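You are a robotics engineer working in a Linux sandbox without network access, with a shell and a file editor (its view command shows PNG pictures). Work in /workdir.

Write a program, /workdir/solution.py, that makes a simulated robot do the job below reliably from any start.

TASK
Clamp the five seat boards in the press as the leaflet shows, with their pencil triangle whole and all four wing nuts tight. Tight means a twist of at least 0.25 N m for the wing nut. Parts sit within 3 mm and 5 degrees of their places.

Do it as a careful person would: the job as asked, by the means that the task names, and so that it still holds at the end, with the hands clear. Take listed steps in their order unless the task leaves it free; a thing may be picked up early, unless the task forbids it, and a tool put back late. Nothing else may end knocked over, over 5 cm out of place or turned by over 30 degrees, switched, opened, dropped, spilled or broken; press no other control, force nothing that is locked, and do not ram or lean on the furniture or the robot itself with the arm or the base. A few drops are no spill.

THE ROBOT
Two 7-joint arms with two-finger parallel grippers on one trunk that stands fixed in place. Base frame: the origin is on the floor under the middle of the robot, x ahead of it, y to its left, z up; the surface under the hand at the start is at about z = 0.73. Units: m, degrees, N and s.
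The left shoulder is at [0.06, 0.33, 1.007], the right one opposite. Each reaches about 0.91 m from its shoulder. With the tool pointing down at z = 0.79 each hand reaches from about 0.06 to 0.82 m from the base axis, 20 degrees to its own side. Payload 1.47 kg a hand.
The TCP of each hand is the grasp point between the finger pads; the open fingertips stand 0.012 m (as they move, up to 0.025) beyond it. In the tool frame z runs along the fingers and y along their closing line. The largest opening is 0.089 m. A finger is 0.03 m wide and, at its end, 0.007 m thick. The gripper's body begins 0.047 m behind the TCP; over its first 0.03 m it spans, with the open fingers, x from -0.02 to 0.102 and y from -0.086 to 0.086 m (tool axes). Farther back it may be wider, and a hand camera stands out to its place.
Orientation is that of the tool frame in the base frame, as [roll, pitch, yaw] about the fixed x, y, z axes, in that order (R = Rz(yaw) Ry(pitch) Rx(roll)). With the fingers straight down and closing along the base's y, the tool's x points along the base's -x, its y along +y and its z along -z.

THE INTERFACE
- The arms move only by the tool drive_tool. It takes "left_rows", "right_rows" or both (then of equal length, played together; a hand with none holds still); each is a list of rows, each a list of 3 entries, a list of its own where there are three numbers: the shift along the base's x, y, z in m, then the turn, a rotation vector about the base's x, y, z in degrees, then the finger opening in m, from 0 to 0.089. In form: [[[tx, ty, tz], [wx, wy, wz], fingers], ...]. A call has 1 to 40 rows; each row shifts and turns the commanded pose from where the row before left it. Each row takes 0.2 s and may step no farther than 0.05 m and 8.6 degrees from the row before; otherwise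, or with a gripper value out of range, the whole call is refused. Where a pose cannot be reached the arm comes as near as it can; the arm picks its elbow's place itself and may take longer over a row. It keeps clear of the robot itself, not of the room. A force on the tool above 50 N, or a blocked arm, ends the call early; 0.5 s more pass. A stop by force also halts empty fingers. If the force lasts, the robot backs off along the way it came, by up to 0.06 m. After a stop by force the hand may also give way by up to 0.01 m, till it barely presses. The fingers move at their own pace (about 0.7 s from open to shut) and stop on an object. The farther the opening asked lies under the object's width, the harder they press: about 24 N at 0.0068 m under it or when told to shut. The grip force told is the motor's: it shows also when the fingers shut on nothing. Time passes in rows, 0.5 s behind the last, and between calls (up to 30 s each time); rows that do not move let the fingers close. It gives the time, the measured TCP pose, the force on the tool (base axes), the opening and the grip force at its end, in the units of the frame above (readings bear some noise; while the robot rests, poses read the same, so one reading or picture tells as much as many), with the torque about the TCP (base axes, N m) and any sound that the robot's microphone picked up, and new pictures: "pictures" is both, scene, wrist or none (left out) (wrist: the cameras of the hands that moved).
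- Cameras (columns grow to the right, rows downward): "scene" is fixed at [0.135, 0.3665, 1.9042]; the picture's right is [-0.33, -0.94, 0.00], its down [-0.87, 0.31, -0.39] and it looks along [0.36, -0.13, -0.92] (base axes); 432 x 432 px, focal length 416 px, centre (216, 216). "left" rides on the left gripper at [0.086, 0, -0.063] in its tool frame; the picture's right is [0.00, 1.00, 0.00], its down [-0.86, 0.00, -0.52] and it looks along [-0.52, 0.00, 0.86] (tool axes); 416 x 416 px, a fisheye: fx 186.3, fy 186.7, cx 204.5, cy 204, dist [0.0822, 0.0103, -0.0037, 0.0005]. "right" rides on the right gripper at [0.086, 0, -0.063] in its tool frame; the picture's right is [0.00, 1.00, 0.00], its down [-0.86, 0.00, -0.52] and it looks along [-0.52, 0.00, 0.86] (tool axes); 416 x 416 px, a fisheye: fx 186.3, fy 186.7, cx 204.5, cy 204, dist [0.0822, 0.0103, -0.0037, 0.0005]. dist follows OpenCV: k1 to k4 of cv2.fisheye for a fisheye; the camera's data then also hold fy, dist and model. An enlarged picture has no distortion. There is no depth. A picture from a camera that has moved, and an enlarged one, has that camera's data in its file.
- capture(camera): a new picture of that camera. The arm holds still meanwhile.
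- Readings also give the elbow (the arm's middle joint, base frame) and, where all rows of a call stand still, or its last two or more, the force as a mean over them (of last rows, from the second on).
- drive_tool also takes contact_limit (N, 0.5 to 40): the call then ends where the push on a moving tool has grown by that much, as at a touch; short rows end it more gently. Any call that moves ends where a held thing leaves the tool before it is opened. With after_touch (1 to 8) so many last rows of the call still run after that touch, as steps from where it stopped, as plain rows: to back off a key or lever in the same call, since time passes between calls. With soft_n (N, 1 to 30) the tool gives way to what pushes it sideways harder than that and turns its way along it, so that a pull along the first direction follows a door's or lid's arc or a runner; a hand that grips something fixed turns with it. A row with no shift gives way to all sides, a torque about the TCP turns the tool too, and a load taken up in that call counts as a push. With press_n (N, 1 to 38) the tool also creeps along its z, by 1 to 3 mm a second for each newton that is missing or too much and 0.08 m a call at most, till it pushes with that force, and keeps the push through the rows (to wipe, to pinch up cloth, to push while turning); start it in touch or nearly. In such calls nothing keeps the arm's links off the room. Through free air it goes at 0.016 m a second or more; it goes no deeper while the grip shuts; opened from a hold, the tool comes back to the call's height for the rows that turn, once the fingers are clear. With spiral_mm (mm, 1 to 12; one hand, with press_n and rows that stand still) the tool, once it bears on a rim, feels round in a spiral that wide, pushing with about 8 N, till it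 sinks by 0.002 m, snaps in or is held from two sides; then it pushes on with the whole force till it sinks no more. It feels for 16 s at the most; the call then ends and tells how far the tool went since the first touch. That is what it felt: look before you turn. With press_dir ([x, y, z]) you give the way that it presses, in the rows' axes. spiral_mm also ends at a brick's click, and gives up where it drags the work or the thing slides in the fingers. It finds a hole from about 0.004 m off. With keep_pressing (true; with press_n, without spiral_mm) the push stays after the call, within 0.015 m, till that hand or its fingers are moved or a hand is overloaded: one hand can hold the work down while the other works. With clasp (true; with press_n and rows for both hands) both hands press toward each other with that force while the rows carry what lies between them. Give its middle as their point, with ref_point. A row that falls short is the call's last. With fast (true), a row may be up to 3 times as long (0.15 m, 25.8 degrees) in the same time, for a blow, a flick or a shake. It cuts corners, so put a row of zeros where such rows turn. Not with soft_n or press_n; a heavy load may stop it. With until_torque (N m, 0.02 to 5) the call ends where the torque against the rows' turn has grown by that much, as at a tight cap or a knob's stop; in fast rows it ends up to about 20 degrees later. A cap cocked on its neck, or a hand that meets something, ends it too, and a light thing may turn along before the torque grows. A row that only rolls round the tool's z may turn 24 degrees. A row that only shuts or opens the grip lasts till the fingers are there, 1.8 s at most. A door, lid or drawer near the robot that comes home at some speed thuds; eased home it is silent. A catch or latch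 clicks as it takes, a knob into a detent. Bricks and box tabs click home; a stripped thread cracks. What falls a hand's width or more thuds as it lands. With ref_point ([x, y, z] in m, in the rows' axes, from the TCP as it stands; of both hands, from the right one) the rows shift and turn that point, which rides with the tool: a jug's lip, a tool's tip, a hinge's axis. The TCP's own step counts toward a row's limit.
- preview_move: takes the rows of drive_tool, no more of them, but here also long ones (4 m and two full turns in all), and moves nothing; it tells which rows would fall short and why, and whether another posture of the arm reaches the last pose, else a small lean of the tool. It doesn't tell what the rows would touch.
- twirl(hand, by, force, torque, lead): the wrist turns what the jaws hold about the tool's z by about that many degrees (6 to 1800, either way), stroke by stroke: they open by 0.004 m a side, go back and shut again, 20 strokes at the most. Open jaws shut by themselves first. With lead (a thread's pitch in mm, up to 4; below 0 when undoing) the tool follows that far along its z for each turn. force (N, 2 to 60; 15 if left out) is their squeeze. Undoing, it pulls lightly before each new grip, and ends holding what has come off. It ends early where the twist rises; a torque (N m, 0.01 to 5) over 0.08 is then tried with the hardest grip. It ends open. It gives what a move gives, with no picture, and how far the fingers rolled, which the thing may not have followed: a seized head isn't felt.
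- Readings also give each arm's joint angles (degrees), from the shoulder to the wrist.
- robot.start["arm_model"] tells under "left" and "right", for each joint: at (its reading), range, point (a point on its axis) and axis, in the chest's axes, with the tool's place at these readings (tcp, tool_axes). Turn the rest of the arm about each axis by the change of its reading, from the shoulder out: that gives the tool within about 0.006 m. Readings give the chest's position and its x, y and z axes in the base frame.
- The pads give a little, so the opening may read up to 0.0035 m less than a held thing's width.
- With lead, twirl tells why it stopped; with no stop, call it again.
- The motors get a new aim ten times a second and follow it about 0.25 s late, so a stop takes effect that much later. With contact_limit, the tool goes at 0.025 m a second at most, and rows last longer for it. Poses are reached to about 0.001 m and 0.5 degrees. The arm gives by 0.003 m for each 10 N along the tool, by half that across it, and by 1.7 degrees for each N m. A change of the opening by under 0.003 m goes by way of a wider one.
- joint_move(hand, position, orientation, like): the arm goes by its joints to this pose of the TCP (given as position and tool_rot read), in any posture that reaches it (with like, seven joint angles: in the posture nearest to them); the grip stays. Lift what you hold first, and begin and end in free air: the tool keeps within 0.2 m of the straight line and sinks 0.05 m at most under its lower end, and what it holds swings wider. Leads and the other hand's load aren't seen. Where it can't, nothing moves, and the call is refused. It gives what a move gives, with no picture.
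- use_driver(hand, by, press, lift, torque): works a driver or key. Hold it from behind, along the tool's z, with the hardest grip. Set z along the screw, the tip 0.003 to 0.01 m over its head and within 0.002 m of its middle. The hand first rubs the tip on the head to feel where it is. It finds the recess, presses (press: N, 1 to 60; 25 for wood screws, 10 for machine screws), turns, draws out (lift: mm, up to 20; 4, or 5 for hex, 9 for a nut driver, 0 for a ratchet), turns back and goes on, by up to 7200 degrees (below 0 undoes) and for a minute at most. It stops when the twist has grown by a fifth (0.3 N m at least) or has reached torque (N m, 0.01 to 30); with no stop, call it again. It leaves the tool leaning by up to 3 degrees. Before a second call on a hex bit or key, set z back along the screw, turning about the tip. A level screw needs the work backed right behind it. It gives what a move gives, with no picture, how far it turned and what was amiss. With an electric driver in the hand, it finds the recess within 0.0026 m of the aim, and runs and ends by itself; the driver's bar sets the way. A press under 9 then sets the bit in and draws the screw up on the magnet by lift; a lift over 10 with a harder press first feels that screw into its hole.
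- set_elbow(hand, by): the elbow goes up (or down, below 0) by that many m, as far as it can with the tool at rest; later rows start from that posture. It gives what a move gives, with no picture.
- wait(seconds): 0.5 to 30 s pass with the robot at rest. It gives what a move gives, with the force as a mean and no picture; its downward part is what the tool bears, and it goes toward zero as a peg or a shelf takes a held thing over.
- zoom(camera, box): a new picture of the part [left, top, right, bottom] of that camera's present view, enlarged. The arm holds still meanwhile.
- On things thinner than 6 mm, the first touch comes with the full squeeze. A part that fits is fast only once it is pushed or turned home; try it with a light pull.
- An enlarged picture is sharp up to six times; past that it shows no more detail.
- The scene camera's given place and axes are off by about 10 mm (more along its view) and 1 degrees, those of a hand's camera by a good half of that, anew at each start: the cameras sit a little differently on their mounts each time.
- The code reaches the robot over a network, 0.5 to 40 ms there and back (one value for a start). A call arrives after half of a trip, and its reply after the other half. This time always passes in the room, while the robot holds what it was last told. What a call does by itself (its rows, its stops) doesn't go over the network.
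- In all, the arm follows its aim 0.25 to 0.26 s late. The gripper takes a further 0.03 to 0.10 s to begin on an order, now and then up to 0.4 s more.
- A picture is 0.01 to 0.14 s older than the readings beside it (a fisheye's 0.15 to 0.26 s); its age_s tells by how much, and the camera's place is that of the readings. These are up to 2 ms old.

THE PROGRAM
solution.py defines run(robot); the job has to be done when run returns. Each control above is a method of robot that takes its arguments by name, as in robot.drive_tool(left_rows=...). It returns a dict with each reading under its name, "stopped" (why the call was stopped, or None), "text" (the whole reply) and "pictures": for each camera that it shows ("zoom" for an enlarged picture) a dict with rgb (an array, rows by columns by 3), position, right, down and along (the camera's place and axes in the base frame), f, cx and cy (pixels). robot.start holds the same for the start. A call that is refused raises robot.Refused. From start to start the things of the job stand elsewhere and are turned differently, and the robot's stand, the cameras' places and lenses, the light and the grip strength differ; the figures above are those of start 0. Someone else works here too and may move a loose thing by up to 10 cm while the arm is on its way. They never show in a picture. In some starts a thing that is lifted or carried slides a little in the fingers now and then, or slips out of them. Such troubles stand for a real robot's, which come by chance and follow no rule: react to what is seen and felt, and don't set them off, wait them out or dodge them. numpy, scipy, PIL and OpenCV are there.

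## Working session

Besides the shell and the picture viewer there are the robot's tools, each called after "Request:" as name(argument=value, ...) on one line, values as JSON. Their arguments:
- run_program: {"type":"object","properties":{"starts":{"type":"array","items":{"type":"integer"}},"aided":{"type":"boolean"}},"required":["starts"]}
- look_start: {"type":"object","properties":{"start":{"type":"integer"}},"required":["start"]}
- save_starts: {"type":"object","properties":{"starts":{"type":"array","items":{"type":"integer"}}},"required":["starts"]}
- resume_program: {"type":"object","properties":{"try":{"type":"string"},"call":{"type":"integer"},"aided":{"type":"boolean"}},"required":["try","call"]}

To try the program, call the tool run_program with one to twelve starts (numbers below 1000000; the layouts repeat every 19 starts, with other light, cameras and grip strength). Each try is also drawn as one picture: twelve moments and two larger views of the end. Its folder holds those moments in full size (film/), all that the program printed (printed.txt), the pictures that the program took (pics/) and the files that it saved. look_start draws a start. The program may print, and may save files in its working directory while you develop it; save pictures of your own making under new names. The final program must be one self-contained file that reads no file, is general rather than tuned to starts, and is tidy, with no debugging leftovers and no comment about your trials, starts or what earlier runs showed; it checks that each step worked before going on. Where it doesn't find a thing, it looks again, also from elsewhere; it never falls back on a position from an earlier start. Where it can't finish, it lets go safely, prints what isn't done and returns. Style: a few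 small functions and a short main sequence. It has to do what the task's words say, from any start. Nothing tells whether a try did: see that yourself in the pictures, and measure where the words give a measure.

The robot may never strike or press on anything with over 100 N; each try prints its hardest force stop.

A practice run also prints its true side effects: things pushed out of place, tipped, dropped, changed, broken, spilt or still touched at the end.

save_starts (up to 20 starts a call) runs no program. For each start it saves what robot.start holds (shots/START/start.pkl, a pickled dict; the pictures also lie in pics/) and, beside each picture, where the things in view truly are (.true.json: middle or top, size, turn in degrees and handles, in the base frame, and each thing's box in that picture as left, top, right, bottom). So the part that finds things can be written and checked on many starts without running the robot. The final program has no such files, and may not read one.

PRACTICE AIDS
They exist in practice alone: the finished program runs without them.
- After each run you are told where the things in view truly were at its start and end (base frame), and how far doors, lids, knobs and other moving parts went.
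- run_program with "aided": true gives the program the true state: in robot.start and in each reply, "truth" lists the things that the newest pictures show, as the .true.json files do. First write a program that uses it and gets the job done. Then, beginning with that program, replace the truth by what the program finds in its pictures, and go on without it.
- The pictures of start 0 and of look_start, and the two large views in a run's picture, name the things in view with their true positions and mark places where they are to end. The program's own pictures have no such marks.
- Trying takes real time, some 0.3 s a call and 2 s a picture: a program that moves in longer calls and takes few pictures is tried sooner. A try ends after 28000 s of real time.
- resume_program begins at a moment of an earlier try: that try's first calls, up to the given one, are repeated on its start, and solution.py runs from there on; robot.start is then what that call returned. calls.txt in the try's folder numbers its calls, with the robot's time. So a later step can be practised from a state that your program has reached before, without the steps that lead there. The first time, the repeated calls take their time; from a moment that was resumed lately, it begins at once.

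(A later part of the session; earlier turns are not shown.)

```bash
cd /workdir && cat src/e_plan.py src/f_work.py
```

```text
# ---------------------------------------------------------------- choosing grips

Grip = collections.namedtuple("Grip", "cost pose width opening skew")
Plan = collections.namedtuple("Plan", "cost hand part grip goal")


def tip_pose(corner, pitch, opening):
    """The tool, leant about its closing line, with the fingertips' lowest corner at this point."""
    R = turn(Y, -pitch) @ turn(X, 180)
    return Pose(corner + np.copysign(0.016, pitch) * R[:, 0] - fingertip(opening) * R[:, 2], R)


def pad_corner(kind, pitch, depth):
    """Where the pads' lowest corner goes on a part, so that they hold it about its middle."""
    slope, side = np.radians(abs(pitch)), np.copysign(1, pitch)
    if kind is NUT:
        back = 0.016 + 0.01 * slope
        return np.array([-side * back * np.cos(slope), 0,
                         0.0128 + 0.0085 * np.tan(slope) - back * np.sin(slope)])
    return np.array([-side * 0.016 * np.cos(slope) / (1 + abs(pitch) / 10), 0, kind.size[2] - depth])


@functools.cache
def grips(kind):
    """The ways to hold a part, as poses of the tool in the part's frame, cheapest first."""
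    length, width = kind.size[:2]
    sides = {0: width, 180: width}
    shifts, skews, depths = [0], [0], [0.012, 0.007]
    if kind is WASHER:
        sides, depths = dict.fromkeys(range(0, 360, 15), width), [0.0065]
    elif kind is NUT:
        sides, skews, depths = {0: 0.004, 180: 0.004}, [0, 15, -15, 30, -30, 45, -45], [0]
    elif kind is WEDGE:
        sides |= {90: length, 270: length}
        shifts, skews, depths = [0, 0.02, -0.02], [0, 12, -12, 24, -24, 34, -34], [0.018, 0.032]
    else:
        shifts = np.linspace(-1, 1, 11) * (length / 2 - 0.03)
    found = []
    for (side, width), pitch, shift, skew, depth, slack in itertools.product(
            sides.items(), (0, 8, -8, 16, -16, 24, 32, 40, 47, 53, 60, 67), shifts, skews, depths, (0.018, 0.009)):
        spread = kind.size[1] if kind is NUT else width
        opening = spread + slack + 0.04 * abs(np.sin(np.radians(skew)))
        if opening <= WIDE_OPEN + 1e-6 and not (side % 180 and shift):
            cost = abs(pitch) / (30 if length > 0.05 else 15) + abs(shift) / 0.08 + abs(skew) / 8
            cost += 0.3 * (slack < 0.01) + 0.4 * (depth != depths[0]) + 2 * (width > 0.06)
            cost += length / 2 - shift > 0.118 + 0.002 * pitch
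            pose = tip_pose(pad_corner(kind, pitch, depth) + shift * X, pitch, width)
            found.append(Grip(cost, Pose(R=turn(Z, side)) @ pose, width, min(opening, WIDE_OPEN), skew))
    return sorted(found, key=lambda grip: grip.cost)


def turning_grips(part, rest):
    """Grips from any side that suit a part both as it lies and as it is to rest, cheapest first."""
    kind, found = part.kind, []
    middle, ends = WING_TIP if kind is NUT else kind.middle, max(kind.size[0] / 2 - 0.022, 0)
    for axis, width in zip(np.eye(3), kind.size[:1] if kind is NUT else kind.size):
        if width > 0.082 or abs(part.pose.R[2] @ axis) > 0.65 or abs(rest.R[2] @ axis) > 0.1:
            continue
        fingers = np.vstack([box.corners() for box in hand_boxes(Pose(), width)[:4]])
        shifts = {0} if axis[0] else set(np.linspace(-ends, ends, 7))
        for y, angle in itertools.product((axis, -axis), range(0, 360, 5)):
            z = turn(y, angle) @ np.roll(axis, 1)
            R = np.array([np.cross(y, z), y, z]).T
            pitches = np.array([bearing((pose.R @ R)[2, ::-2] * (-1, 1)) for pose in (part.pose, rest)])
            if pitches.min() < -36 or pitches.max() > 68:
                continue
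            for shift, slack in itertools.product(shifts, (0.018, 0.009)):
                for depth, aside in PAD_SPOTS:
                    pose = Pose(middle + shift * X + R @ (aside, 0, depth - fingertip(width)), R)
                    if ((part.pose @ pose)(fingers)[:, 2].min() > TABLE + 0.001
                            and (rest @ pose)(fingers)[:, 2].min() > 0.001
                            and gaps(hand_boxes(pose, width)[6:], [kind.box(Pose())])[0] > 0.006):
                        cost = (pitches ** 2).sum() / 5000 + 0.002 / depth + abs(shift) / 0.3 + 0.003 / slack
                        found.append(Grip(cost, pose, width, min(width + slack, WIDE_OPEN), 0))
                        break
    return sorted(found, key=lambda grip: grip.cost)


PAD_SPOTS = sorted(itertools.product((0.003, 0.005, 0.008, 0.012), (0, 0.005, -0.005, 0.009, -0.009, 0.012, -0.012)),
                   key=lambda spot: -min(spot[0], 0.0155 - abs(spot[1])))


def grips_as_it_lies(part):
    return turning_grips(part, part.kind.rests[part.rest]) if part.rest else grips(part.kind)


def tool_at(pose, grip):
    """Where the tool goes to take hold of a part; a skew grip turns the part as it shuts."""
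    return (pose @ Pose(R=turn(Z, grip.skew)) if grip.skew else pose) @ grip.pose


def blocked(pose, openings, boxes, margin=0.0025):
    """Which of the boxes the hand would come too near to; the table counts as the last one."""
    hand = [box for opening in openings for box in hand_boxes(pose, opening)]
    lowest = np.array([box.corners()[:, 2].min() for box in hand[:10]]) - TABLE
    return np.append(gaps(hand, boxes) < margin if boxes else [], min(lowest.min(), lowest[6:].min() - 0.005) < margin)


def picks(bench, hand, part, choice, boxes=None):
    """The grips of the choice with which this hand can take the part from where it lies."""
    boxes = bench.boxes(part) if boxes is None else boxes
    for grip in choice:
        pose = tool_at(part.pose, grip)
        if hand.reaches(pose) and not blocked(pose.shifted(0.002 * Z), [grip.width, grip.opening], boxes).any():
            yield grip


def puts(bench, hand, kind, grip, goals, boxes):
    """Of the goals, the one to which the hand most easily brings a part in this grip, or None."""
    ways = []
    for goal in goals:
        on_stud = kind is NUT and goal.p[2] > TABLE + 0.06
        poses = [goal.shifted(0.002 * Z) @ spin @ grip.pose for spin in (NUT_STROKE if on_stud else [Pose()])]
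        if all(hand.reaches(pose) for pose in poses + [poses[0].shifted(0.03 * Z)]):
            ways.append((hand.strain(poses[len(poses) // 2]), goal, poses))
    for cost, goal, poses in sorted(ways, key=lambda way: way[0]):
        if not any(blocked(pose, [release_opening(kind, grip)], boxes).any() for pose in poses):
            return cost, goal
    return None


NUT_STROKE = [Pose(R=turn(Z, -angle)) for angle in (0, 30, 60)]


def release_opening(kind, grip):
    return min(max(grip.width, kind.size[1] * (kind is NUT)) + 0.006, WIDE_OPEN)


def square_grips(kind):
    return [grip for grip in grips(kind) if not grip.skew and grip.width < 0.06]


def final_plans(bench, parts, goals, choice, leeway=0.7):
    """For each hand, the grips of the choice that can bring one of the parts to one of the goals
    and that are not much worse than the best."""
    plans, boxes = [], bench.boxes(*parts)
    for grip in choice:
        if plans and grip.cost > plans[0].cost + leeway:
            break
        for hand in bench.hands:
            way = puts(bench, hand, parts[0].kind, grip, goals, boxes)
            if way:
                plans.append(Plan(grip.cost + way[0], hand, None, grip, way[1]))
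    return plans


def turning_plans(bench, part):
    """The ways to set a part down in a better rest; a small one may drop the last bit."""
    drops = (0, 0.003, 0.006, 0.01) if part.kind.size[0] < 0.05 else (0,)
    for rest, drop in itertools.product(part.kind.rests[:part.rest], drops):
        rest = rest.shifted(drop * Z)
        choice = turning_grips(part, rest)
        if choice:
            places = itertools.islice(free_places(bench, part, rest), 0, 40, 8)
            return final_plans(bench, [part], sum(places, []), choice, 0)
    return []


def direct_plan(bench, parts, finals):
    """The cheapest way to take one of the parts straight to its goal, or None."""
    plans = [final._replace(part=part, cost=final.cost + final.hand.strain(part.pose @ final.grip.pose))
             for part in parts for final in finals]
    return next((plan for plan in sorted(plans, key=lambda plan: plan.cost)
                 if any(picks(bench, plan.hand, plan.part, [plan.grip]))), None)


def free_places(bench, part, rest, keep_off=()):
    """Poses on the table where the part would rest well clear of everything, nearest first."""
    boxes = bench.boxes(part) + list(keep_off)
    spots = [np.array([x, y, TABLE]) for x in np.arange(0.3, 0.7, 0.04) for y in np.arange(-0.4, 0.63, 0.04)]
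    handy = (part.pose.p + 2 * np.array([0.43, bench.press.p[1], TABLE])) / 3
    for spot in sorted(spots, key=lambda spot: np.linalg.norm(spot - handy)):
        poses = [flat(*spot, yaw) @ rest for yaw in range(0, 360, 30)]
        poses = [pose for pose in poses if (bench.has_room(part.kind.box(pose).corners()).all()
                                            and gaps([part.kind.box(pose)], boxes).min() > 0.028)]
        if poses:
            yield poses


def relay_plan(bench, part, finals=None, keep_off=()):
    """A way to set the part down elsewhere, such that one of the final grips can take it on."""
    choice = grips_as_it_lies(part)
    firsts = sorted(((hand, grip) for hand in bench.hands
                     for grip in itertools.islice(picks(bench, hand, part, choice), 8)),
                    key=lambda first: first[1].cost + first[0].strain(tool_at(part.pose, first[1])))
    boxes, stand_in = bench.boxes(part), Part(part.kind, part.pose)
    for poses in free_places(bench, part, part.kind.rests[part.rest], keep_off) if firsts else ():
        plans = []
        for pose in poses:
            stand_in.pose = pose
            onward = [final.cost + final.hand.strain(pose @ final.grip.pose) for final in finals or ()
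                      if final.hand.stretch(pose @ final.grip.pose) < ARM_SPAN - 0.02
                      and any(picks(bench, final.hand, stand_in, [final.grip], boxes))]
            for hand, grip in firsts if onward or not finals else ():
                way = puts(bench, hand, part.kind, grip, [pose], boxes)
                if way:
                    plans.append(Plan(grip.cost + way[0] + min(onward, default=0), hand, part, grip, pose))
                    break
        if plans:
            return min(plans, key=lambda plan: plan.cost)
    return None
# ---------------------------------------------------------------- taking and setting down

class Hold:
    """A part in a hand. `held` is the part's pose in the tool's frame."""

    def __init__(self, bench, plan):
        self.bench, self.hand, self.part, self.grip = bench, plan.hand, plan.part, plan.grip
        self.held, self.tries = plan.grip.pose.inverse(), 1

    @property
    def pose(self):
        return self.hand.pose @ self.held

    def tool_for(self, pose):
        return pose @ self.held.inverse()

    def holds(self):
        return self.grip.width * 0.5 < self.hand.width < self.grip.width + 0.004

    def check(self):
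        if not self.holds():
            raise Trouble(f"the {self.part.kind.name} is not in the fingers")

    def take(self):
        bench, hand, part, grip = self.bench, self.hand, self.part, self.grip
        bench.handled = part
        bench.use(hand)
        across = tool_at(part.pose, grip).R[:, 1]
        up = unit(Z - across[2] * across)
        travel(bench, hand, within_reach(hand, tool_at(part.pose, grip).shifted(0.05 * up)), grip.opening)
        if not sighted(bench, hand, part, 0.008):
            raise Trouble(f"the {part.kind.name} is not where it was")
        goal = tool_at(part.pose, grip)
        hand.settle(goal.shifted(0.02 * up))
        if not hand.feel(goal, limit=4) and hand.pose.p[2] > goal.p[2] + 0.003:
            raise Trouble(f"something is in the way of the {part.kind.name}")
        before = part.pose
        if not sighted(bench, hand, part, 0.004, 0.45) or np.linalg.norm(part.pose.p - before.p) > 0.004:
            raise Trouble(f"the {part.kind.name} has moved")
        if not hand.stopped and np.linalg.norm(tool_at(part.pose, grip).p - hand.pose.p) > 0.0015:
            hand.settle(tool_at(part.pose, grip), 0.0015)
        hand.fingers(0)
        self.check()
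        across = hand.pose.R[:, 1]
        squared = Rotation.align_vectors(across, part.pose.R @ grip.pose.R[:, 1])[0].as_matrix()
        part.pose = part.pose.turned(squared, part.middle)
        part.pose = part.pose.shifted(across * ((hand.pose.p - part.middle) @ across))
        self.held, bench.hold = hand.pose.inverse() @ part.pose, self

    def look(self):
        """See whether the part has slid in the fingers, and note how it sits now."""
        self.check()
        hand, kind = self.hand, self.part.kind
        pinch, down = (fingertip(hand.width) - 0.005) * Z, unit(-Z @ hand.pose.R * (1, 0, 1))

        def sitting(n):
            slid = n[0] * down + n[1] * np.cross(Y, down)
            return hand.pose @ self.held.turned(turn(Y, n[2]), pinch).shifted(slid)

        views = close_ups(hand, kind, self.pose, 0.016)
        pose, score = locate(views, kind, sitting, (0.012, 0.0015, min(15, 1.5 / kind.size[0])))
        moved = np.concatenate([Edges(view, kind.shape, self.pose, 0.001).shift(pose) for view in views])
        seen = hand.pose.inverse() @ pose
        log('   in hand', round(score, 2), mm(pose.p - self.pose.p), turn_between(self.held.R, seen.R).round(2), 'moved', mm(np.abs(moved).max()), flush_fit('hand'))
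        if score > SEEN and np.abs(moved).max() > 0.001:
            self.held = hand.pose.inverse() @ pose

    def bring(self, pose, above=0.02):
        """Carry the part over this pose, see how it sits, and bring it exactly there."""
        travel(self.bench, self.hand, self.tool_for(pose.shifted(above * Z)), None, self.part, self.held)
        if self.part.kind is not NUT:
            self.look()
        self.hand.settle(self.tool_for(pose))

    def lower(self, goal, limit, step=0.003):
        """Lower the part till it touches. Returns how far above the goal it is then."""
        self.hand.feel(self.tool_for(goal.shifted(-0.003 * Z)), limit=limit, step=step)
        self.check()
        log('   lowered', mm(self.pose.p - goal.p), self.hand.force)
        return self.pose.p[2] - goal.p[2]

    def release(self, opening):
        self.part.pose, self.bench.hold = self.pose, None
        self.hand.fingers(opening)
        self.hand.move(within_reach(self.hand, self.hand.pose.shifted(0.03 * Z)))


def set_down(hold, goal):
    bench, part = hold.bench, hold.part
    hold.bring(goal.shifted(0.008 * Z))
    if hold.lower(goal, 3) > 0.008:
        raise Trouble(f"something lies under the {part.kind.name}")
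    hold.release(hold.grip.opening)
    part.pose = goal.shifted((part.pose.p - goal.p) * (1, 1, 0))
    if part.lies_on_table() or part.kind.size[0] > 0.05:
        if not sighted(bench, hold.hand, part):
            raise Trouble(f"the {part.kind.name} does not lie as it was set down")
        bench.handled = None


def fingertips_at(bench, corner, headings, boxes, opening=0.0, along=(0, 0, 0), first=None):
    """A hand and an easy pose of it with the fingertips' lowest corner at this point."""
    hands = sorted(bench.hands, key=lambda hand: (hand is not first, np.linalg.norm(hand.shoulder - corner)))
    for pitches in ((0, 8, 16), (24, 32, 40, 47, 53, 58)):
        for hand, pitch in itertools.product(hands, pitches):
            for heading in headings(hand):
                back = 0.016 / (1 + pitch / 10) * X
                pose = flat(*corner, heading) @ tip_pose(-back, pitch, opening)
                ways = [pose, pose.shifted(along), pose.shifted(0.02 * Z)]
                if all(hand.reaches(way) and not blocked(way, [opening], boxes, 0.001).any() for way in ways):
                    return hand, pose
    return None


def drag_plan(bench, part, pull, boxes):
    """A hand and a pose on top of the part from which it can draw the part by this pull."""
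    half = part.kind.size / 2
    room, top = np.maximum(half - 0.012, 0) * (0.5, 1, 0), np.abs(part.pose.R[2]) @ half * Z
    for step, spin in itertools.product(np.arange(0, 0.06, 0.006), (0, 45, -45, 90, -90)):
        spot = part.middle + top + part.pose.R @ np.clip(step * unit(pull) @ part.pose.R, -room, room)
        way = fingertips_at(bench, spot, lambda hand: [hand.arm_bearing(spot) + spin], boxes, 0.0, pull)
        if way:
            return *way, pull
    return None


def drag(bench, part, hand, pose, pull):
    """Draw a part along, with the fingertips on its top."""
    log('DRAG', part.kind.name, show(part.pose), mm(pull), np.degrees(np.arccos(-pose.R[2, 2])).round())
    bench.handled = part
    bench.use(hand)
    travel(bench, hand, within_reach(hand, pose.shifted(0.04 * Z)), 0.0)
    before = part.pose
    if not sighted(bench, hand, part, 0.008):
        raise Trouble(f"the {part.kind.name} is not where it was")
    pose = pose.shifted(part.pose.p - before.p)
    hand.move(pose.shifted(0.008 * Z))
    hand.feel(pose.shifted(-0.004 * Z), limit=2, step=0.002)
    log('   touch', mm(hand.pose.p - pose.p), hand.force)
    hand.drive([hand.pose] * 3 + hand.route(hand.pose.shifted(pull), step=0.006), press_n=7, press_dir=[0, 0, -1])
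    log('   dragged', mm(hand.pose.p - pose.p), hand.force)
    hand.shift(0.04 * Z)
    part.pose = part.pose.shifted(pull)
    if not sighted(bench, hand, part, 0.015):
        raise Trouble(f"the {part.kind.name} did not come along")
    bench.handled = None


def relay(bench, plan):
    hold = Hold(bench, plan)
    hold.take()
    set_down(hold, plan.goal)


def bring_nearer(bench, part, finals, keep_off=(), depth=0):
    """Make one move that brings a part closer to being gripped. Returns whether there was one."""
    plan = relay_plan(bench, part, finals, keep_off)
    if plan:
        log('RELAY', desc(plan), show(plan.goal))
        relay(bench, plan)
        return True
    standing, choice = bench.boxes(*bench.loose()), grips_as_it_lies(part)
    others = [other for other in bench.loose() if other is not part]
    needed = [box for hand in bench.hands
              for grip in itertools.islice(picks(bench, hand, part, choice, standing), 1)
              for box in hand_boxes(tool_at(part.pose, grip), grip.opening)]
    inward = min((hand.shoulder - part.pose.p for hand in bench.hands), key=np.linalg.norm) * (1, 1, 0)
    pull = 0.05 * unit(inward)
    way = not needed and can_slide(part, pull, standing) and drag_plan(bench, part, pull, standing)
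    if way:
        needed = [box for s in (0, 0.5, 1) for box in hand_boxes(way[1].shifted(s * pull), 0.0)
                  + [part.kind.box(part.pose.shifted(1.4 * s * pull))]]
    blockers = [other for other in others if needed and gaps(needed, [other.box])[0] < 0.005]
    if way and not blockers:
        drag(bench, part, *way)
        return True
    return (depth < 3 and any(bring_nearer(bench, other, None, [*keep_off, *needed], depth + 1) for other in blockers)
            or not depth and loosen(bench, part))


def can_slide(part, pull, boxes):
    """Whether nothing stands in the way of a part that slides by this pull."""
    way = [part.kind.box(part.pose.shifted(s * pull + 0.003 * Z)) for s in np.linspace(0.2, 1, 5)]
    return gaps(way, boxes).min() > -0.002


def loosen(bench, part):
    """Draw a part that is hemmed in to where it can be gripped. Returns whether there was a way."""
    boxes, choice = bench.boxes(part), grips_as_it_lies(part)
    for length, angle in itertools.product((0.02, 0.04, 0.07), range(0, 360, 30)):
        pull = length * turn(Z, angle) @ bench.press.R[:, 0]
        moved = Part(part.kind, part.pose.shifted(0.8 * pull))
        if (can_slide(part, pull, boxes) and bench.has_room(moved.box.corners()).all()
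                and any(any(picks(bench, hand, moved, choice, boxes)) for hand in bench.hands)):
            way = drag_plan(bench, part, pull, boxes)
            if way:
                drag(bench, part, *way)
                return True
    return False


def fetch(bench, parts, goals):
    """Get one of the parts into a hand that can bring it to one of the goals."""
    finals = final_plans(bench, parts, goals, square_grips(parts[0].kind))
    for _ in range(8):
        plan = direct_plan(bench, parts, finals)
        if plan:
            log('TAKE', desc(plan), show(plan.goal))
            hold = Hold(bench, plan)
            hold.take()
            return hold, plan.goal
        nearest = sorted(parts, key=lambda part: min(np.linalg.norm(part.pose.p - hand.shoulder)
                                                     for hand in bench.hands))
        if not any(bring_nearer(bench, part, finals) for part in nearest):
            break
    raise Trouble(f"no {parts[0].kind.name} is within reach")
```

```bash
cd /workdir && cat src/g_steps.py src/h_lost.py
```

```text
# ---------------------------------------------------------------- the steps of the leaflet

def press_for(bench, hand, pose):
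    """A pose at the press, as this hand's own camera places the press."""
    return hand.press @ bench.press.inverse() @ pose


def part_at(bench, kind, goals):
    """The part of this kind that has been put at one of the goals, or has fallen there, or None."""
    bench.goals = goals
    return next((part for part in bench.parts if part.kind is kind and (
        part.lies_at(goals) or part.placed and np.linalg.norm(part.pose.p - goals[0].p) < 0.06)), None)


def put_in(bench, kind, goals, way_in):
    """Fetch a part, put it at one of the goals in the given way, and see that it is there."""
    hold, goal = fetch(bench, at_hand(bench, kind), goals)
    part, goal = hold.part, press_for(bench, hold.hand, goal)
    for _ in range(3):
        if way_in(hold, goal):
            hold.release(release_opening(kind, hold.grip))
            part.pose, part.hand = goal, hold.hand
            if not sighted(bench, hold.hand, part, 0.005, 0.45) or not part.lies_at([goal]):
                raise Trouble(f"the {kind.name} is not seen in its place")
            bench.handled = None
            return part
        hold.check()
    raise Trouble(f"the {kind.name} does not go into its place")


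def lay(bench, kind, places, way_in):
    goals = [bench.press @ place for place in places]
    part = part_at(bench, kind, goals) or put_in(bench, kind, goals, way_in)
    part.placed = True


def into_tray(hold, goal):
    """Dip the board's near end into the tray, draw it to the wall, and lower the far end."""
    goal = goal @ Pose(-0.0012 * X)
    tilted = goal.turned(turn(-goal.R[:, 1], 4), goal(-0.11 * X)).shifted(0.003 * Z)
    hold.bring(tilted.shifted(0.007 * X + 0.014 * Z))
    way = [tilted.shifted(0.007 * X), tilted, goal.shifted(0.003 * Z)]
    return hold.hand.feel(*map(hold.tool_for, way), limit=18, step=0.003) and hold.lower(goal, 5) < 0.0035


def into_gap(hold, goal):
    hold.bring(goal.shifted(0.024 * Z))
    return hold.lower(goal, 15, 0.002) < 0.002


def over_stud(hold, goal):
    """Lower the part's hole over the stud, feeling round for it if the part bears on the tip."""
    hold.bring(goal.shifted((TABLE + STUD_TOP + 0.006 - goal.p[2]) * Z))
    if hold.lower(goal, 4) < 0.01:
        return True
    hold.hand.drive([hold.hand.pose] * 3, press_n=8, press_dir=[0, 0, -1], spiral_mm=4)
    log('   spiral', mm(hold.pose.p - goal.p), hold.hand.force)
    return hold.lower(hold.pose.shifted((goal.p[2] - hold.pose.p[2]) * Z), 6) < 0.01


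def board_home(bench, kind):
    return bench.press @ flat(0, TRAY[1] / 2 - sum(BOARD_WIDTHS[:BOARDS.index(kind)]) - kind.size[1] / 2, FLOOR)


def lay_board(bench, kind, following):
    """Lay a board into the tray, a little to the right of its home, and push it home."""
    if not any(part.placed and part.kind is following for part in bench.parts):
        home, gap = board_home(bench, kind), 0.016 if following is WEDGE else 0.024
        part = (part_at(bench, kind, [home @ Pose(-y * Y) for y in np.arange(0, 0.2, 0.002)])
                or put_in(bench, kind, [home @ Pose(-gap * Y)], into_tray))
        part.placed = True
        close_gap(bench, part, home)


def close_gap(bench, part, home):
    """Push a board in the tray to the left, against the wall or the board before it."""
    left, edge = home.R[:, 1], part.kind.size[1] / 2
    for _ in range(3):
        gap = -home.inverse()(part.pose.p)[1]
        if gap < 0.0012:
            return
        push = (gap + 0.005) * left
        ways = (fingertips_at(bench, home((0, -gap - edge - 0.021, height)),
                              lambda hand: [home.yaw - 90 * hand.side], bench.boxes(part), 0, push, part.hand)
                for height in (0.005, RIM - FLOOR + 0.002))
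        hand, pose = next(filter(None, ways), (None, None))
        if not hand:
            break
        bench.use(hand)
        travel(bench, hand, pose.shifted(0.02 * Z), 0.0)
        hand.feel(pose, pose.shifted(push + 0.02 * left), limit=6, step=0.003)
        log('   pushed', mm(hand.pose.p - pose.p - push), hand.force)
        part.pose = home.shifted(min((hand.pose.p - pose.p) @ left - gap - 0.006, 0) * left)
        hand.shift(-0.003 * left)
        travel(bench, hand, within_reach(hand, Pose(home((0, -0.06, 0.11)), hand.pose.R)), 0.07)
        if not sighted(bench, hand, part, 0.005, 0.5):
            break
        part.pose = bench.press @ hand.press.inverse() @ part.pose
        log('   gap', mm(home.inverse()(part.pose.p)))
    raise Trouble(f"{part.kind.name} does not slide home")


# ---------------------------------------------------------------- the wing nuts

def screwed(pose, stud, degrees):
    """The pose, turned clockwise about the stud and lowered as the thread leads."""
    return pose.turned(turn(Z, -degrees), stud).shifted(-degrees / 360 * PITCH * Z)


def wring(hand, stud, degrees, step, **options):
    """Turn the tool about the stud, as far as the arm can follow. Returns how far it went."""
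    before = hand.heading
    poses = (screwed(hand.pose, stud, angle) for angle in range(step, degrees + 1, step))
    hand.drive(list(itertools.takewhile(hand.reaches, poses)), **options)
    log('   wring', degrees, round(before - hand.heading, 1), 'twist', round(twist(hand, stud), 3), hand.torque, hand.force, hand.width, mm(hand.pose.p - stud))
    return before - hand.heading


def twist(hand, stud):
    """The torque with which the hand turns the nut on this stud."""
    return hand.torque[2] + np.cross(hand.pose.p - stud, hand.force)[2]


def start_nut(bench, goals, perched):
    """Turn a wing nut on to the stud till it holds against a light pull."""
    hold, goal = fetch(bench, [perched], [perched.pose]) if perched else fetch(bench, at_hand(bench, NUT), goals)
    hand, nut = hold.hand, hold.part
    goal = press_for(bench, hand, flat(*goals[0].p, goal.yaw))
    if not perched:
        hold.bring(goal.shifted(0.01 * Z), 0.005)
    for _ in range(3):
        hold.lower(goal.shifted(-0.001 * Z), 2.5, 0.002)
        hand.drive([hand.pose] * 3, press_n=6, press_dir=[0, 0, -1], spiral_mm=3)
        log('   spiral', mm(hold.pose.p - goal.p), hand.force, hand.stopped)
        wring(hand, goal.p, 50, 5, press_n=4, press_dir=[0, 0, -1])
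        seated = hand.pose
        hand.feel(seated.shifted(0.006 * Z), limit=12, step=0.002)
        log('   pull', mm(hold.pose.p - goal.p), mm(hand.pose.p - seated.p), hand.force)
        hold.check()
        if hand.pose.p[2] < seated.p[2] + 0.0012:
            nut.pose = flat(*goal.p[:2], goal.p[2] - 0.0015, hold.pose.yaw)
            nut.placed, nut.hand, bench.hold = True, hand, None
            hand.fingers(CLEAR_OF_WINGS)
            return nut
        hand.settle(hold.tool_for(goal.shifted(0.008 * Z)))
    raise Trouble("the wing nut does not take the thread")


def astride(bench, nut, spare):
    """Put the open fingers astride a nut's wings, leaning the hand only as its reach demands.
    Returns that pose of the tool and how far the wrist can turn the nut from there."""
    hand = nut.hand
    arm = hand.arm_bearing(nut.pose.p)
    ahead = 30 + wrap(nut.pose.yaw - arm - 30, 180)
    for lean in range(0, 36, 2):
        R = tool_axes(arm + ahead, turn(Z, arm) @ (0, -lean, 0))
        height = 0.0168 + 0.0085 * np.tan(np.radians(lean))
        pose = Pose(nut.pose.p + height * Z - (fingertip(0.01) - 0.004) * R[:, 2], R)
        if hand.stretch(pose) < ARM_SPAN - spare:
            break
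    if np.linalg.norm(hand.pose.p - pose.p) > 0.02:
        bench.use(hand)
        travel(bench, hand, pose.shifted(0.02 * Z), CLEAR_OF_WINGS)
    if np.linalg.norm(hand.pose.p - pose.p) > 0.003 or np.linalg.norm(turn_between(hand.pose.R, pose.R)) > 5:
        hand.settle(pose)
    return pose, min(ahead + 90, 180)


def rolls(pose, degrees):
    return [pose @ Pose(R=turn(Z, angle)) for angle in np.linspace(0, degrees, int(abs(degrees) / 23) + 2)[1:]]


def run_down(bench, nut):
    """Spin a nut nearly down to its washer, half a turn at a time, in a loose grip."""
    hand, play = nut.hand, 14
    while (left := (nut.pose.p[2] - TABLE - NUT_SEAT) / PITCH * 360 - 60) > 1:
        bench.handled = nut
        start, room = astride(bench, nut, 0.008)
        stroke = min(left, room)
        forth = rolls(start, stroke + play)
        back = rolls(forth[-1], -180 - play) if stroke < left else []
        openings = [CLEAR_OF_WINGS] + [0.011] * (len(forth) + 3) + [CLEAR_OF_WINGS] * 20
        nut.pose = screwed(nut.pose, nut.pose.p, stroke)
        if not hand.drive([start] * 2 + forth + forth[-1:] * 3 + back + back[-1:], openings):
            raise Trouble(f"the {hand.name} hand was stopped: {hand.stopped}")
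    if bench.handled is nut:
        hand.shift(0.03 * Z)
        reckoned = nut.pose
        if not sighted(bench, hand, nut, 0.002, 0.45):
            raise Trouble("the wing nut is not seen down on its washer")
        nut.pose, bench.handled = reckoned, None


def screw_on(bench, stud):
    goals = [bench.press @ flat(*stud, STUD_TOP - 0.001, yaw) for yaw in range(0, 360, 10)]
    nut = part_at(bench, NUT, goals)
    run_down(bench, nut if nut and nut.placed else start_nut(bench, goals, nut))


def tighten(bench, nut):
    """Turn a nut on by a quarter turn at most. Returns whether it was tight already."""
    hand, stud, bench.handled = nut.hand, nut.pose.p, nut
    hand.settle(astride(bench, nut, 0.03)[0], 0.001)
    hand.fingers(0)
    log('   clamp', hand.width, hand.force, hand.torque)
    if not 0.002 < hand.width < 0.012:
        raise Trouble("the wing nut is not between the fingers")
    turned = wring(hand, stud, 90, 3, until_torque=float(max(TIGHT - twist(hand, stud), 0.12)))
    tight = bool(hand.stopped) and turned < 15
    nut.pose = screwed(nut.pose, stud, turned)
    hand.fingers(CLEAR_OF_WINGS)
    bench.handled = None
    return tight


def tighten_all(bench):
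    """Go round the nuts till four in a row are tight, so that the bars come down level."""
    nuts = sorted((part for part in bench.parts if part.kind is NUT), key=lambda nut: nut.hand.name)
    in_a_row = 0
    for nut in nuts * 10:
        in_a_row = in_a_row + 1 if tighten(bench, nut) else 0
        if in_a_row == len(nuts):
            return
    raise Trouble("the wing nuts do not get tight")


def assemble(bench):
    """Do the leaflet's steps in their order, passing over those that are done."""
    for kind, following in itertools.pairwise(BOARDS + [WEDGE]):
        lay_board(bench, kind, following)
    lay(bench, WEDGE, [flat(0, (WEDGE.size[1] - TRAY[1]) / 2, FLOOR, yaw) for yaw in (0, 180)], into_gap)
    for x in (0.075, -0.075):
        lay(bench, BAR, [flat(x, 0, FLOOR + 0.02, yaw) for yaw in (90, -90)], over_stud)
    for stud in STUDS:
        lay(bench, WASHER, [flat(*stud, FLOOR + 0.046, yaw) for yaw in range(0, 360, 10)], over_stud)
    for stud in STUDS:
        screw_on(bench, stud)
    tighten_all(bench)
# ---------------------------------------------------------------- finding a part that has fallen

class Clues:
    """An enlarged picture, prepared for trying many poses of a part at once."""

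    def __init__(self, view, kind, spot):
        self.view, self.scale = view, view.focal[0] / np.linalg.norm(spot - view.eye)
        soft = cv2.GaussianBlur(np.sqrt(view.rgb.astype(np.float32)), (0, 0), 1)
        slopes = np.stack(np.gradient(soft, axis=(1, 0)), -1)
        strength = np.linalg.norm(slopes @ circle(1, 0, 16)[:8, :2].T, axis=2)
        strength = np.maximum(strength - np.roll(strength, 4, -1), 0)
        self.sharp = (strength / (strength + 0.25)).astype(np.float32)
        self.paint = cv2.GaussianBlur(kind.paint(view, view.rgb.astype(float)), (0, 0), 1)
        edges, rng = kind.edges, np.random.default_rng(0)
        lengthwise = np.abs(unit(edges[:, 1] - edges[:, 0])[:, 0]) > 0.6
        self.edges = np.vstack([rng.permutation(edges[group])[:40] for group in (lengthwise, ~lengthwise)])
        self.skin = rng.permutation(kind.skin)[:24]

    def blur(self, reach):
        radius = reach * self.scale
        wide = maximum_filter(self.sharp, (1 + 2 * int(radius / 2),) * 2 + (1,))
        self.merit = gaussian_filter(wide, (radius / 2, radius / 2, 0))

    def pixels(self, places, turns, points):
        pixels = self.view.project(places[:, None] + points @ turns.swapaxes(1, 2))
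        inside = ((pixels > 0) & (pixels < len(self.paint) - 1)).all(-1)
        return pixels, tuple((pixels.T[::-1] * inside.T + 0.5).astype(int).swapaxes(1, 2)), inside

    def support(self, places, turns):
        """How well the picture's edges and colours bear out each pose."""
        middles, normals = self.edges[:, :2].mean(1), self.edges[:, 2:]
        eyes = ((self.view.eye - places)[:, None] @ turns)[:, 0]
        first, second = [eyes @ n.T > (n * middles).sum(1) for n in normals.swapaxes(0, 1)]
        bend = (normals[:, 0] * normals[:, 1]).sum(1)
        shown = (first != second) | first & ((bend < 0.6) | (bend > 0.9999))
        pixels, index, inside = self.pixels(places, turns, middles)
        along = bearing(self.pixels(places, turns, self.edges[:, 1])[0] - pixels)
        merit = self.merit[(*index, np.round(along / 22.5 + 4).astype(int) % 8)]
        edges = (np.where(inside, merit, 0.25) * shown).sum(1) / np.maximum(shown.sum(1), 8)
        _, index, inside = self.pixels(places, turns, self.skin)
        return edges * (0.25 + 0.75 * np.where(inside, self.paint[index], 0.5).mean(1))


class Relief:
    """The heights of the known things round a spot, studs left out."""

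    def __init__(self, spot, boxes):
        self.corner = spot[:2] - 0.4
        grid = np.stack(np.meshgrid(*(self.corner[:, None] + 0.002 * np.arange(400)), 2, indexing="ij"), -1)
        self.heights = np.full((400, 400), TABLE)
        for box in boxes:
            if box.half[:2].max() > 0.005:
                self.heights = np.maximum(self.heights, box.top(grid[:, :, 0], -0.002))

    def drop(self, kind, places, turns):
        """The heights at which poses of a part come to bear on something."""
        points = kind.edges[::len(kind.edges) // 100 + 1, 0] @ turns.swapaxes(1, 2)
        cells = np.clip((places[:, None, :2] + points[..., :2] - self.corner) / 0.002 + 0.5, 0, 399)
        return (self.heights[tuple(np.moveaxis(cells.astype(int), -1, 0))] - points[..., 2]).max(1)


def likely_poses(views, kind, spot, radius, boxes):
    """Poses of a part that may lie anyhow near a spot: a swarm of guesses climbs towards the
    best agreement with the pictures while it is thinned out."""
    rng, count, length = np.random.default_rng(1), 30000, kind.size[0]
    clues, relief = [Clues(view, kind, spot) for view in views], Relief(spot, boxes)

    def judge(middles, turns):
        """The middles' third number is the part's height over what lies under it."""
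        places = middles - turns @ kind.middle
        places[:, 2] = relief.drop(kind, places, turns) + middles[:, 2]
        return places, np.mean([c.support(places, turns) for c in clues], 0) * (1 - 1.5 * middles[:, 2])

    def jolts(spread, count):
        return Rotation.from_rotvec(rng.normal(size=(count, 3)) * spread, degrees=True).as_matrix()

    middles = spot * (1, 1, 0) + rng.uniform(-radius, radius, (count, 3)) * (1, 1, 0)
    middles[:, 2] = np.maximum(rng.uniform(-0.2, 0.06, count), 0)
    rests = np.array([rest.R for rest in kind.rests[:1] + kind.rests])[rng.integers(len(kind.rests) + 1, size=count)]
    turns = jolts(12 * (rng.random((count, 1)) < 0.5), count) @ jolts(1000 * Z, count) @ rests
    size = np.sqrt(length / 0.044)
    for reach, kept in ((0.005, 500), (0.003, 120), (0.0018, 30), (0.001, 10)):
        for c in clues:
            c.blur(reach * size)
        scores = np.concatenate([judge(middles[k:k + 3000], turns[k:k + 3000])[1]
                                 for k in range(0, len(turns), 3000)])
        best = distinct(middles, turns, scores, kept, 2 * reach * size)
        middles, turns, scores = middles[best], turns[best], scores[best]
        for _ in range(10):
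            brood = 3000 // len(best)
            count = brood * len(best)
            steps = reach * size * rng.uniform(0.2, 1.6, (count, 1))
            near, turned = middles.repeat(brood, 0), turns.repeat(brood, 0)
            near += rng.normal(size=(count, 3)) * steps * (rng.random((count, 3)) < 0.6)
            near[:, 2] = near[:, 2].clip(0, 0.07) * (rng.random(count) < 0.8)
            turned = turned @ jolts(steps * 115 / np.array([kind.size[1], length, length])
                                    * (rng.random((count, 3)) < 0.5), count)
            trials = judge(near, turned)[1].reshape(-1, brood)
            better = trials.max(1) > scores
            chosen = (trials.argmax(1) + brood * np.arange(len(best)))[better]
            middles[better], turns[better], scores[better] = near[chosen], turned[chosen], trials.max(1)[better]
    places = judge(middles, turns)[0]
    return [(Pose(places[k], turns[k]), scores[k]) for k in np.argsort(-scores)[:5]]


def distinct(middles, turns, scores, count, cell):
    """The indices of the best guesses, only one of those that are much alike."""
    order = np.argsort(-scores)
    keys = np.round(np.c_[middles / cell, np.abs(turns[:, 2]) * 2, np.abs(turns[:, 0, 0]) * 3][order])
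    return order[np.sort(np.unique(keys, axis=0, return_index=True)[1])[:count]]


def tumbling(kind, pose):
    """The model of a part that may shift and turn any way."""
    return lambda n: pose.turned(turn(pose.R @ n[3:]), pose(kind.middle)).shifted(n[:3])


def right_way_round(views, kind, pose, boxes):
    """Of the poses in which the part looks the same, the one that its pencil lines bear out,
    or else the one nearest to a good rest."""
    def merit(twin):
        if kind in BOARDS:
            facing = [view for view in views if unit(view.eye - twin.p) @ twin.R[:, 2] > 0.25]
            return max((pencil_shade(view, kind, twin, boxes) for view in facing), default=0.15)
        return max(rest.R[2] @ twin.R[2] - 0.001 * k for k, rest in enumerate(kind.rests))

    return max((pose @ twin for twin in kind.twins()), key=merit)


def hunt(bench, kind, spot, *but):
    """Look at a spot from three sides for a part that may lie anyhow. Returns its pose or None."""
    hand = min(bench.hands, key=lambda hand: abs(np.linalg.norm(hand.shoulder - spot) - 0.5))
    views, boxes, length, fits = [], bench.boxes(*but), kind.size[0], []
    for heading in (-110, 0, 110)[::hand.side]:
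        look_at(bench, hand, spot, heading, 0.24 + 0.35 * length, 25)
        views.append(hand.zoom(circle(0.1 + length / 2, spot, 12)))
    spans = np.r_[[0.005] * 3, np.minimum(0.3 / kind.size[[1, 0, 0]], 15)]
    for pose, support in likely_poses(views, kind, spot, 0.1, boxes):
        model = tumbling(kind, pose)
        pose = model(refine(views, kind.shape, model, np.zeros(6), spans, (0.003, 0.002, 0.0012), boxes))
        fits.append((support, agreement(views, kind.shape, pose, boxes), pose))
    support, score, pose = max(fits, key=lambda fit: fit[0] * fit[1])
    log('HUNT', kind.name, mm(spot), round(support, 2), round(score, 2), show(pose), save_fit('hunt', views, kind, pose, score))
    if support < 0.35 or score < (0.55 if kind is NUT else 0.78):
        return None
    part = Part(kind, right_way_round(views, kind, pose, boxes))
    return flat(*part.pose.p[:2], TABLE, part.pose.yaw) if part.lies_on_table() else part.pose


def find_missing(bench, kind, near):
    """Search the table and the press for a part, from a place outwards."""
    spots = [bench.press((x, y, 0.02)) for x in (-0.28, -0.1, 0.08, 0.24) for y in np.arange(-0.54, 0.55, 0.18)
             if x < 0.2 or abs(y) > 0.3]
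    for k, spot in enumerate(sorted(spots, key=lambda spot: np.linalg.norm(spot - near))):
        if k in (0, 6):
            find_parts(bench, [kind], surveys()[:5] if k == 0 else surveys()[5:])
        if not bench.missing(kind):
            return
        pose = hunt(bench, kind, spot)
        if pose:
            bench.parts.append(Part(kind, pose))


def find_again(bench, part):
    """Bring up to date what is known of a part that may have fallen or been moved."""
    spot = np.r_[part.middle[:2], max(TABLE + 0.02, part.middle[2] * (part.kind.size[0] > 0.1 and part.rest > 0))]
    pose = hunt(bench, part.kind, spot, part)
    bench.handled = None
    if pose is None:
        bench.parts.remove(part)
        find_missing(bench, part.kind, spot)
    elif part.placed and np.linalg.norm((pose.p - part.pose.p)[:2]) < 0.004 and pose.R[2, 2] > 0.95:
        part.pose = flat(*part.pose.p, pose.yaw)
    else:
        part.pose, part.placed = pose, False


# ---------------------------------------------------------------- mending

def let_go(bench):
    """Lay down whatever is held, on a free place if there is a way to one, and lift the hands off."""
    hold, bench.hold = bench.hold, None
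    if hold:
        part, hand = hold.part, hold.hand
        part.pose = hold.pose
        for poses in free_places(bench, part, part.kind.rests[part.rest]) if hold.holds() else ():
            way = puts(bench, hand, part.kind, hold.grip, poses, bench.boxes(part))
            if way:
                bench.hold = hold if hold.tries else None
                hold.tries -= 1
                travel(bench, hand, hold.tool_for(way[1].shifted(0.025 * Z)), None, part, hold.held)
                hand.feel(hand.pose.shifted(-0.04 * Z), limit=3)
                part.pose, bench.hold = hold.pose, None
                break
    for hand in bench.hands:
        if hand.pose.p[2] < TABLE + 0.16 or hand.opening == 0:
            hand.fingers(min(hand.width + 0.008, WIDE_OPEN))
            hand.drive(hand.route(within_reach(hand, hand.pose.shifted(0.05 * Z)), step=0.02))


def put_right(bench, part):
    """Make one move that brings a fallen part nearer to lying upright on the table."""
    finals = turning_plans(bench, part) if part.rest else None
    plan = finals and direct_plan(bench, [part], finals)
    if plan:
        log('TURN', desc(plan), show(plan.goal))
        relay(bench, plan)
    elif not bring_nearer(bench, part, finals):
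        bench.handled = part
        raise Trouble(f"the {part.kind.name} cannot be taken from where it lies")


def tidy_up(bench):
    """Find the part that was last handled, and lay out whatever has fallen."""
    for _ in range(10):
        if bench.handled:
            find_again(bench, bench.handled)
        fallen = [part for part in bench.loose() if not (part.lies_on_table() or part.lies_at(bench.goals))]
        if not fallen:
            return
        put_right(bench, max(fallen, key=lambda part: part.middle[2]))
    raise Trouble("a fallen part does not come to lie upright")


def at_hand(bench, kind):
    """The parts of a kind that lie ready on the table; they are searched for if there are none."""
    if not bench.loose(kind):
        find_missing(bench, kind, bench.press.p)
        tidy_up(bench)
    if not bench.loose(kind):
        raise Trouble(f"no {kind.name} is found")
    return bench.loose(kind)


def recover(bench):
    """Get back to a known state after a trouble."""
    let_go(bench)
    spot = bench.handled.middle if bench.handled else bench.press.p
    tidy_up(bench)
    hand = min(bench.hands, key=lambda hand: abs(np.linalg.norm(hand.shoulder - spot) - 0.5))
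    survey(bench, hand, spot)
    find_parts(bench, STOCK, surveys()[:5])
    placed = [part for part in bench.parts if part.placed]
    if placed and all(part.kind in BOARDS for part in placed):
        last = max(placed, key=lambda part: BOARDS.index(part.kind))
        look_at(bench, bench.hands[0], last.pose.p, 0, 0.3)
        sighted(bench, bench.hands[0], last, 0.015)
```

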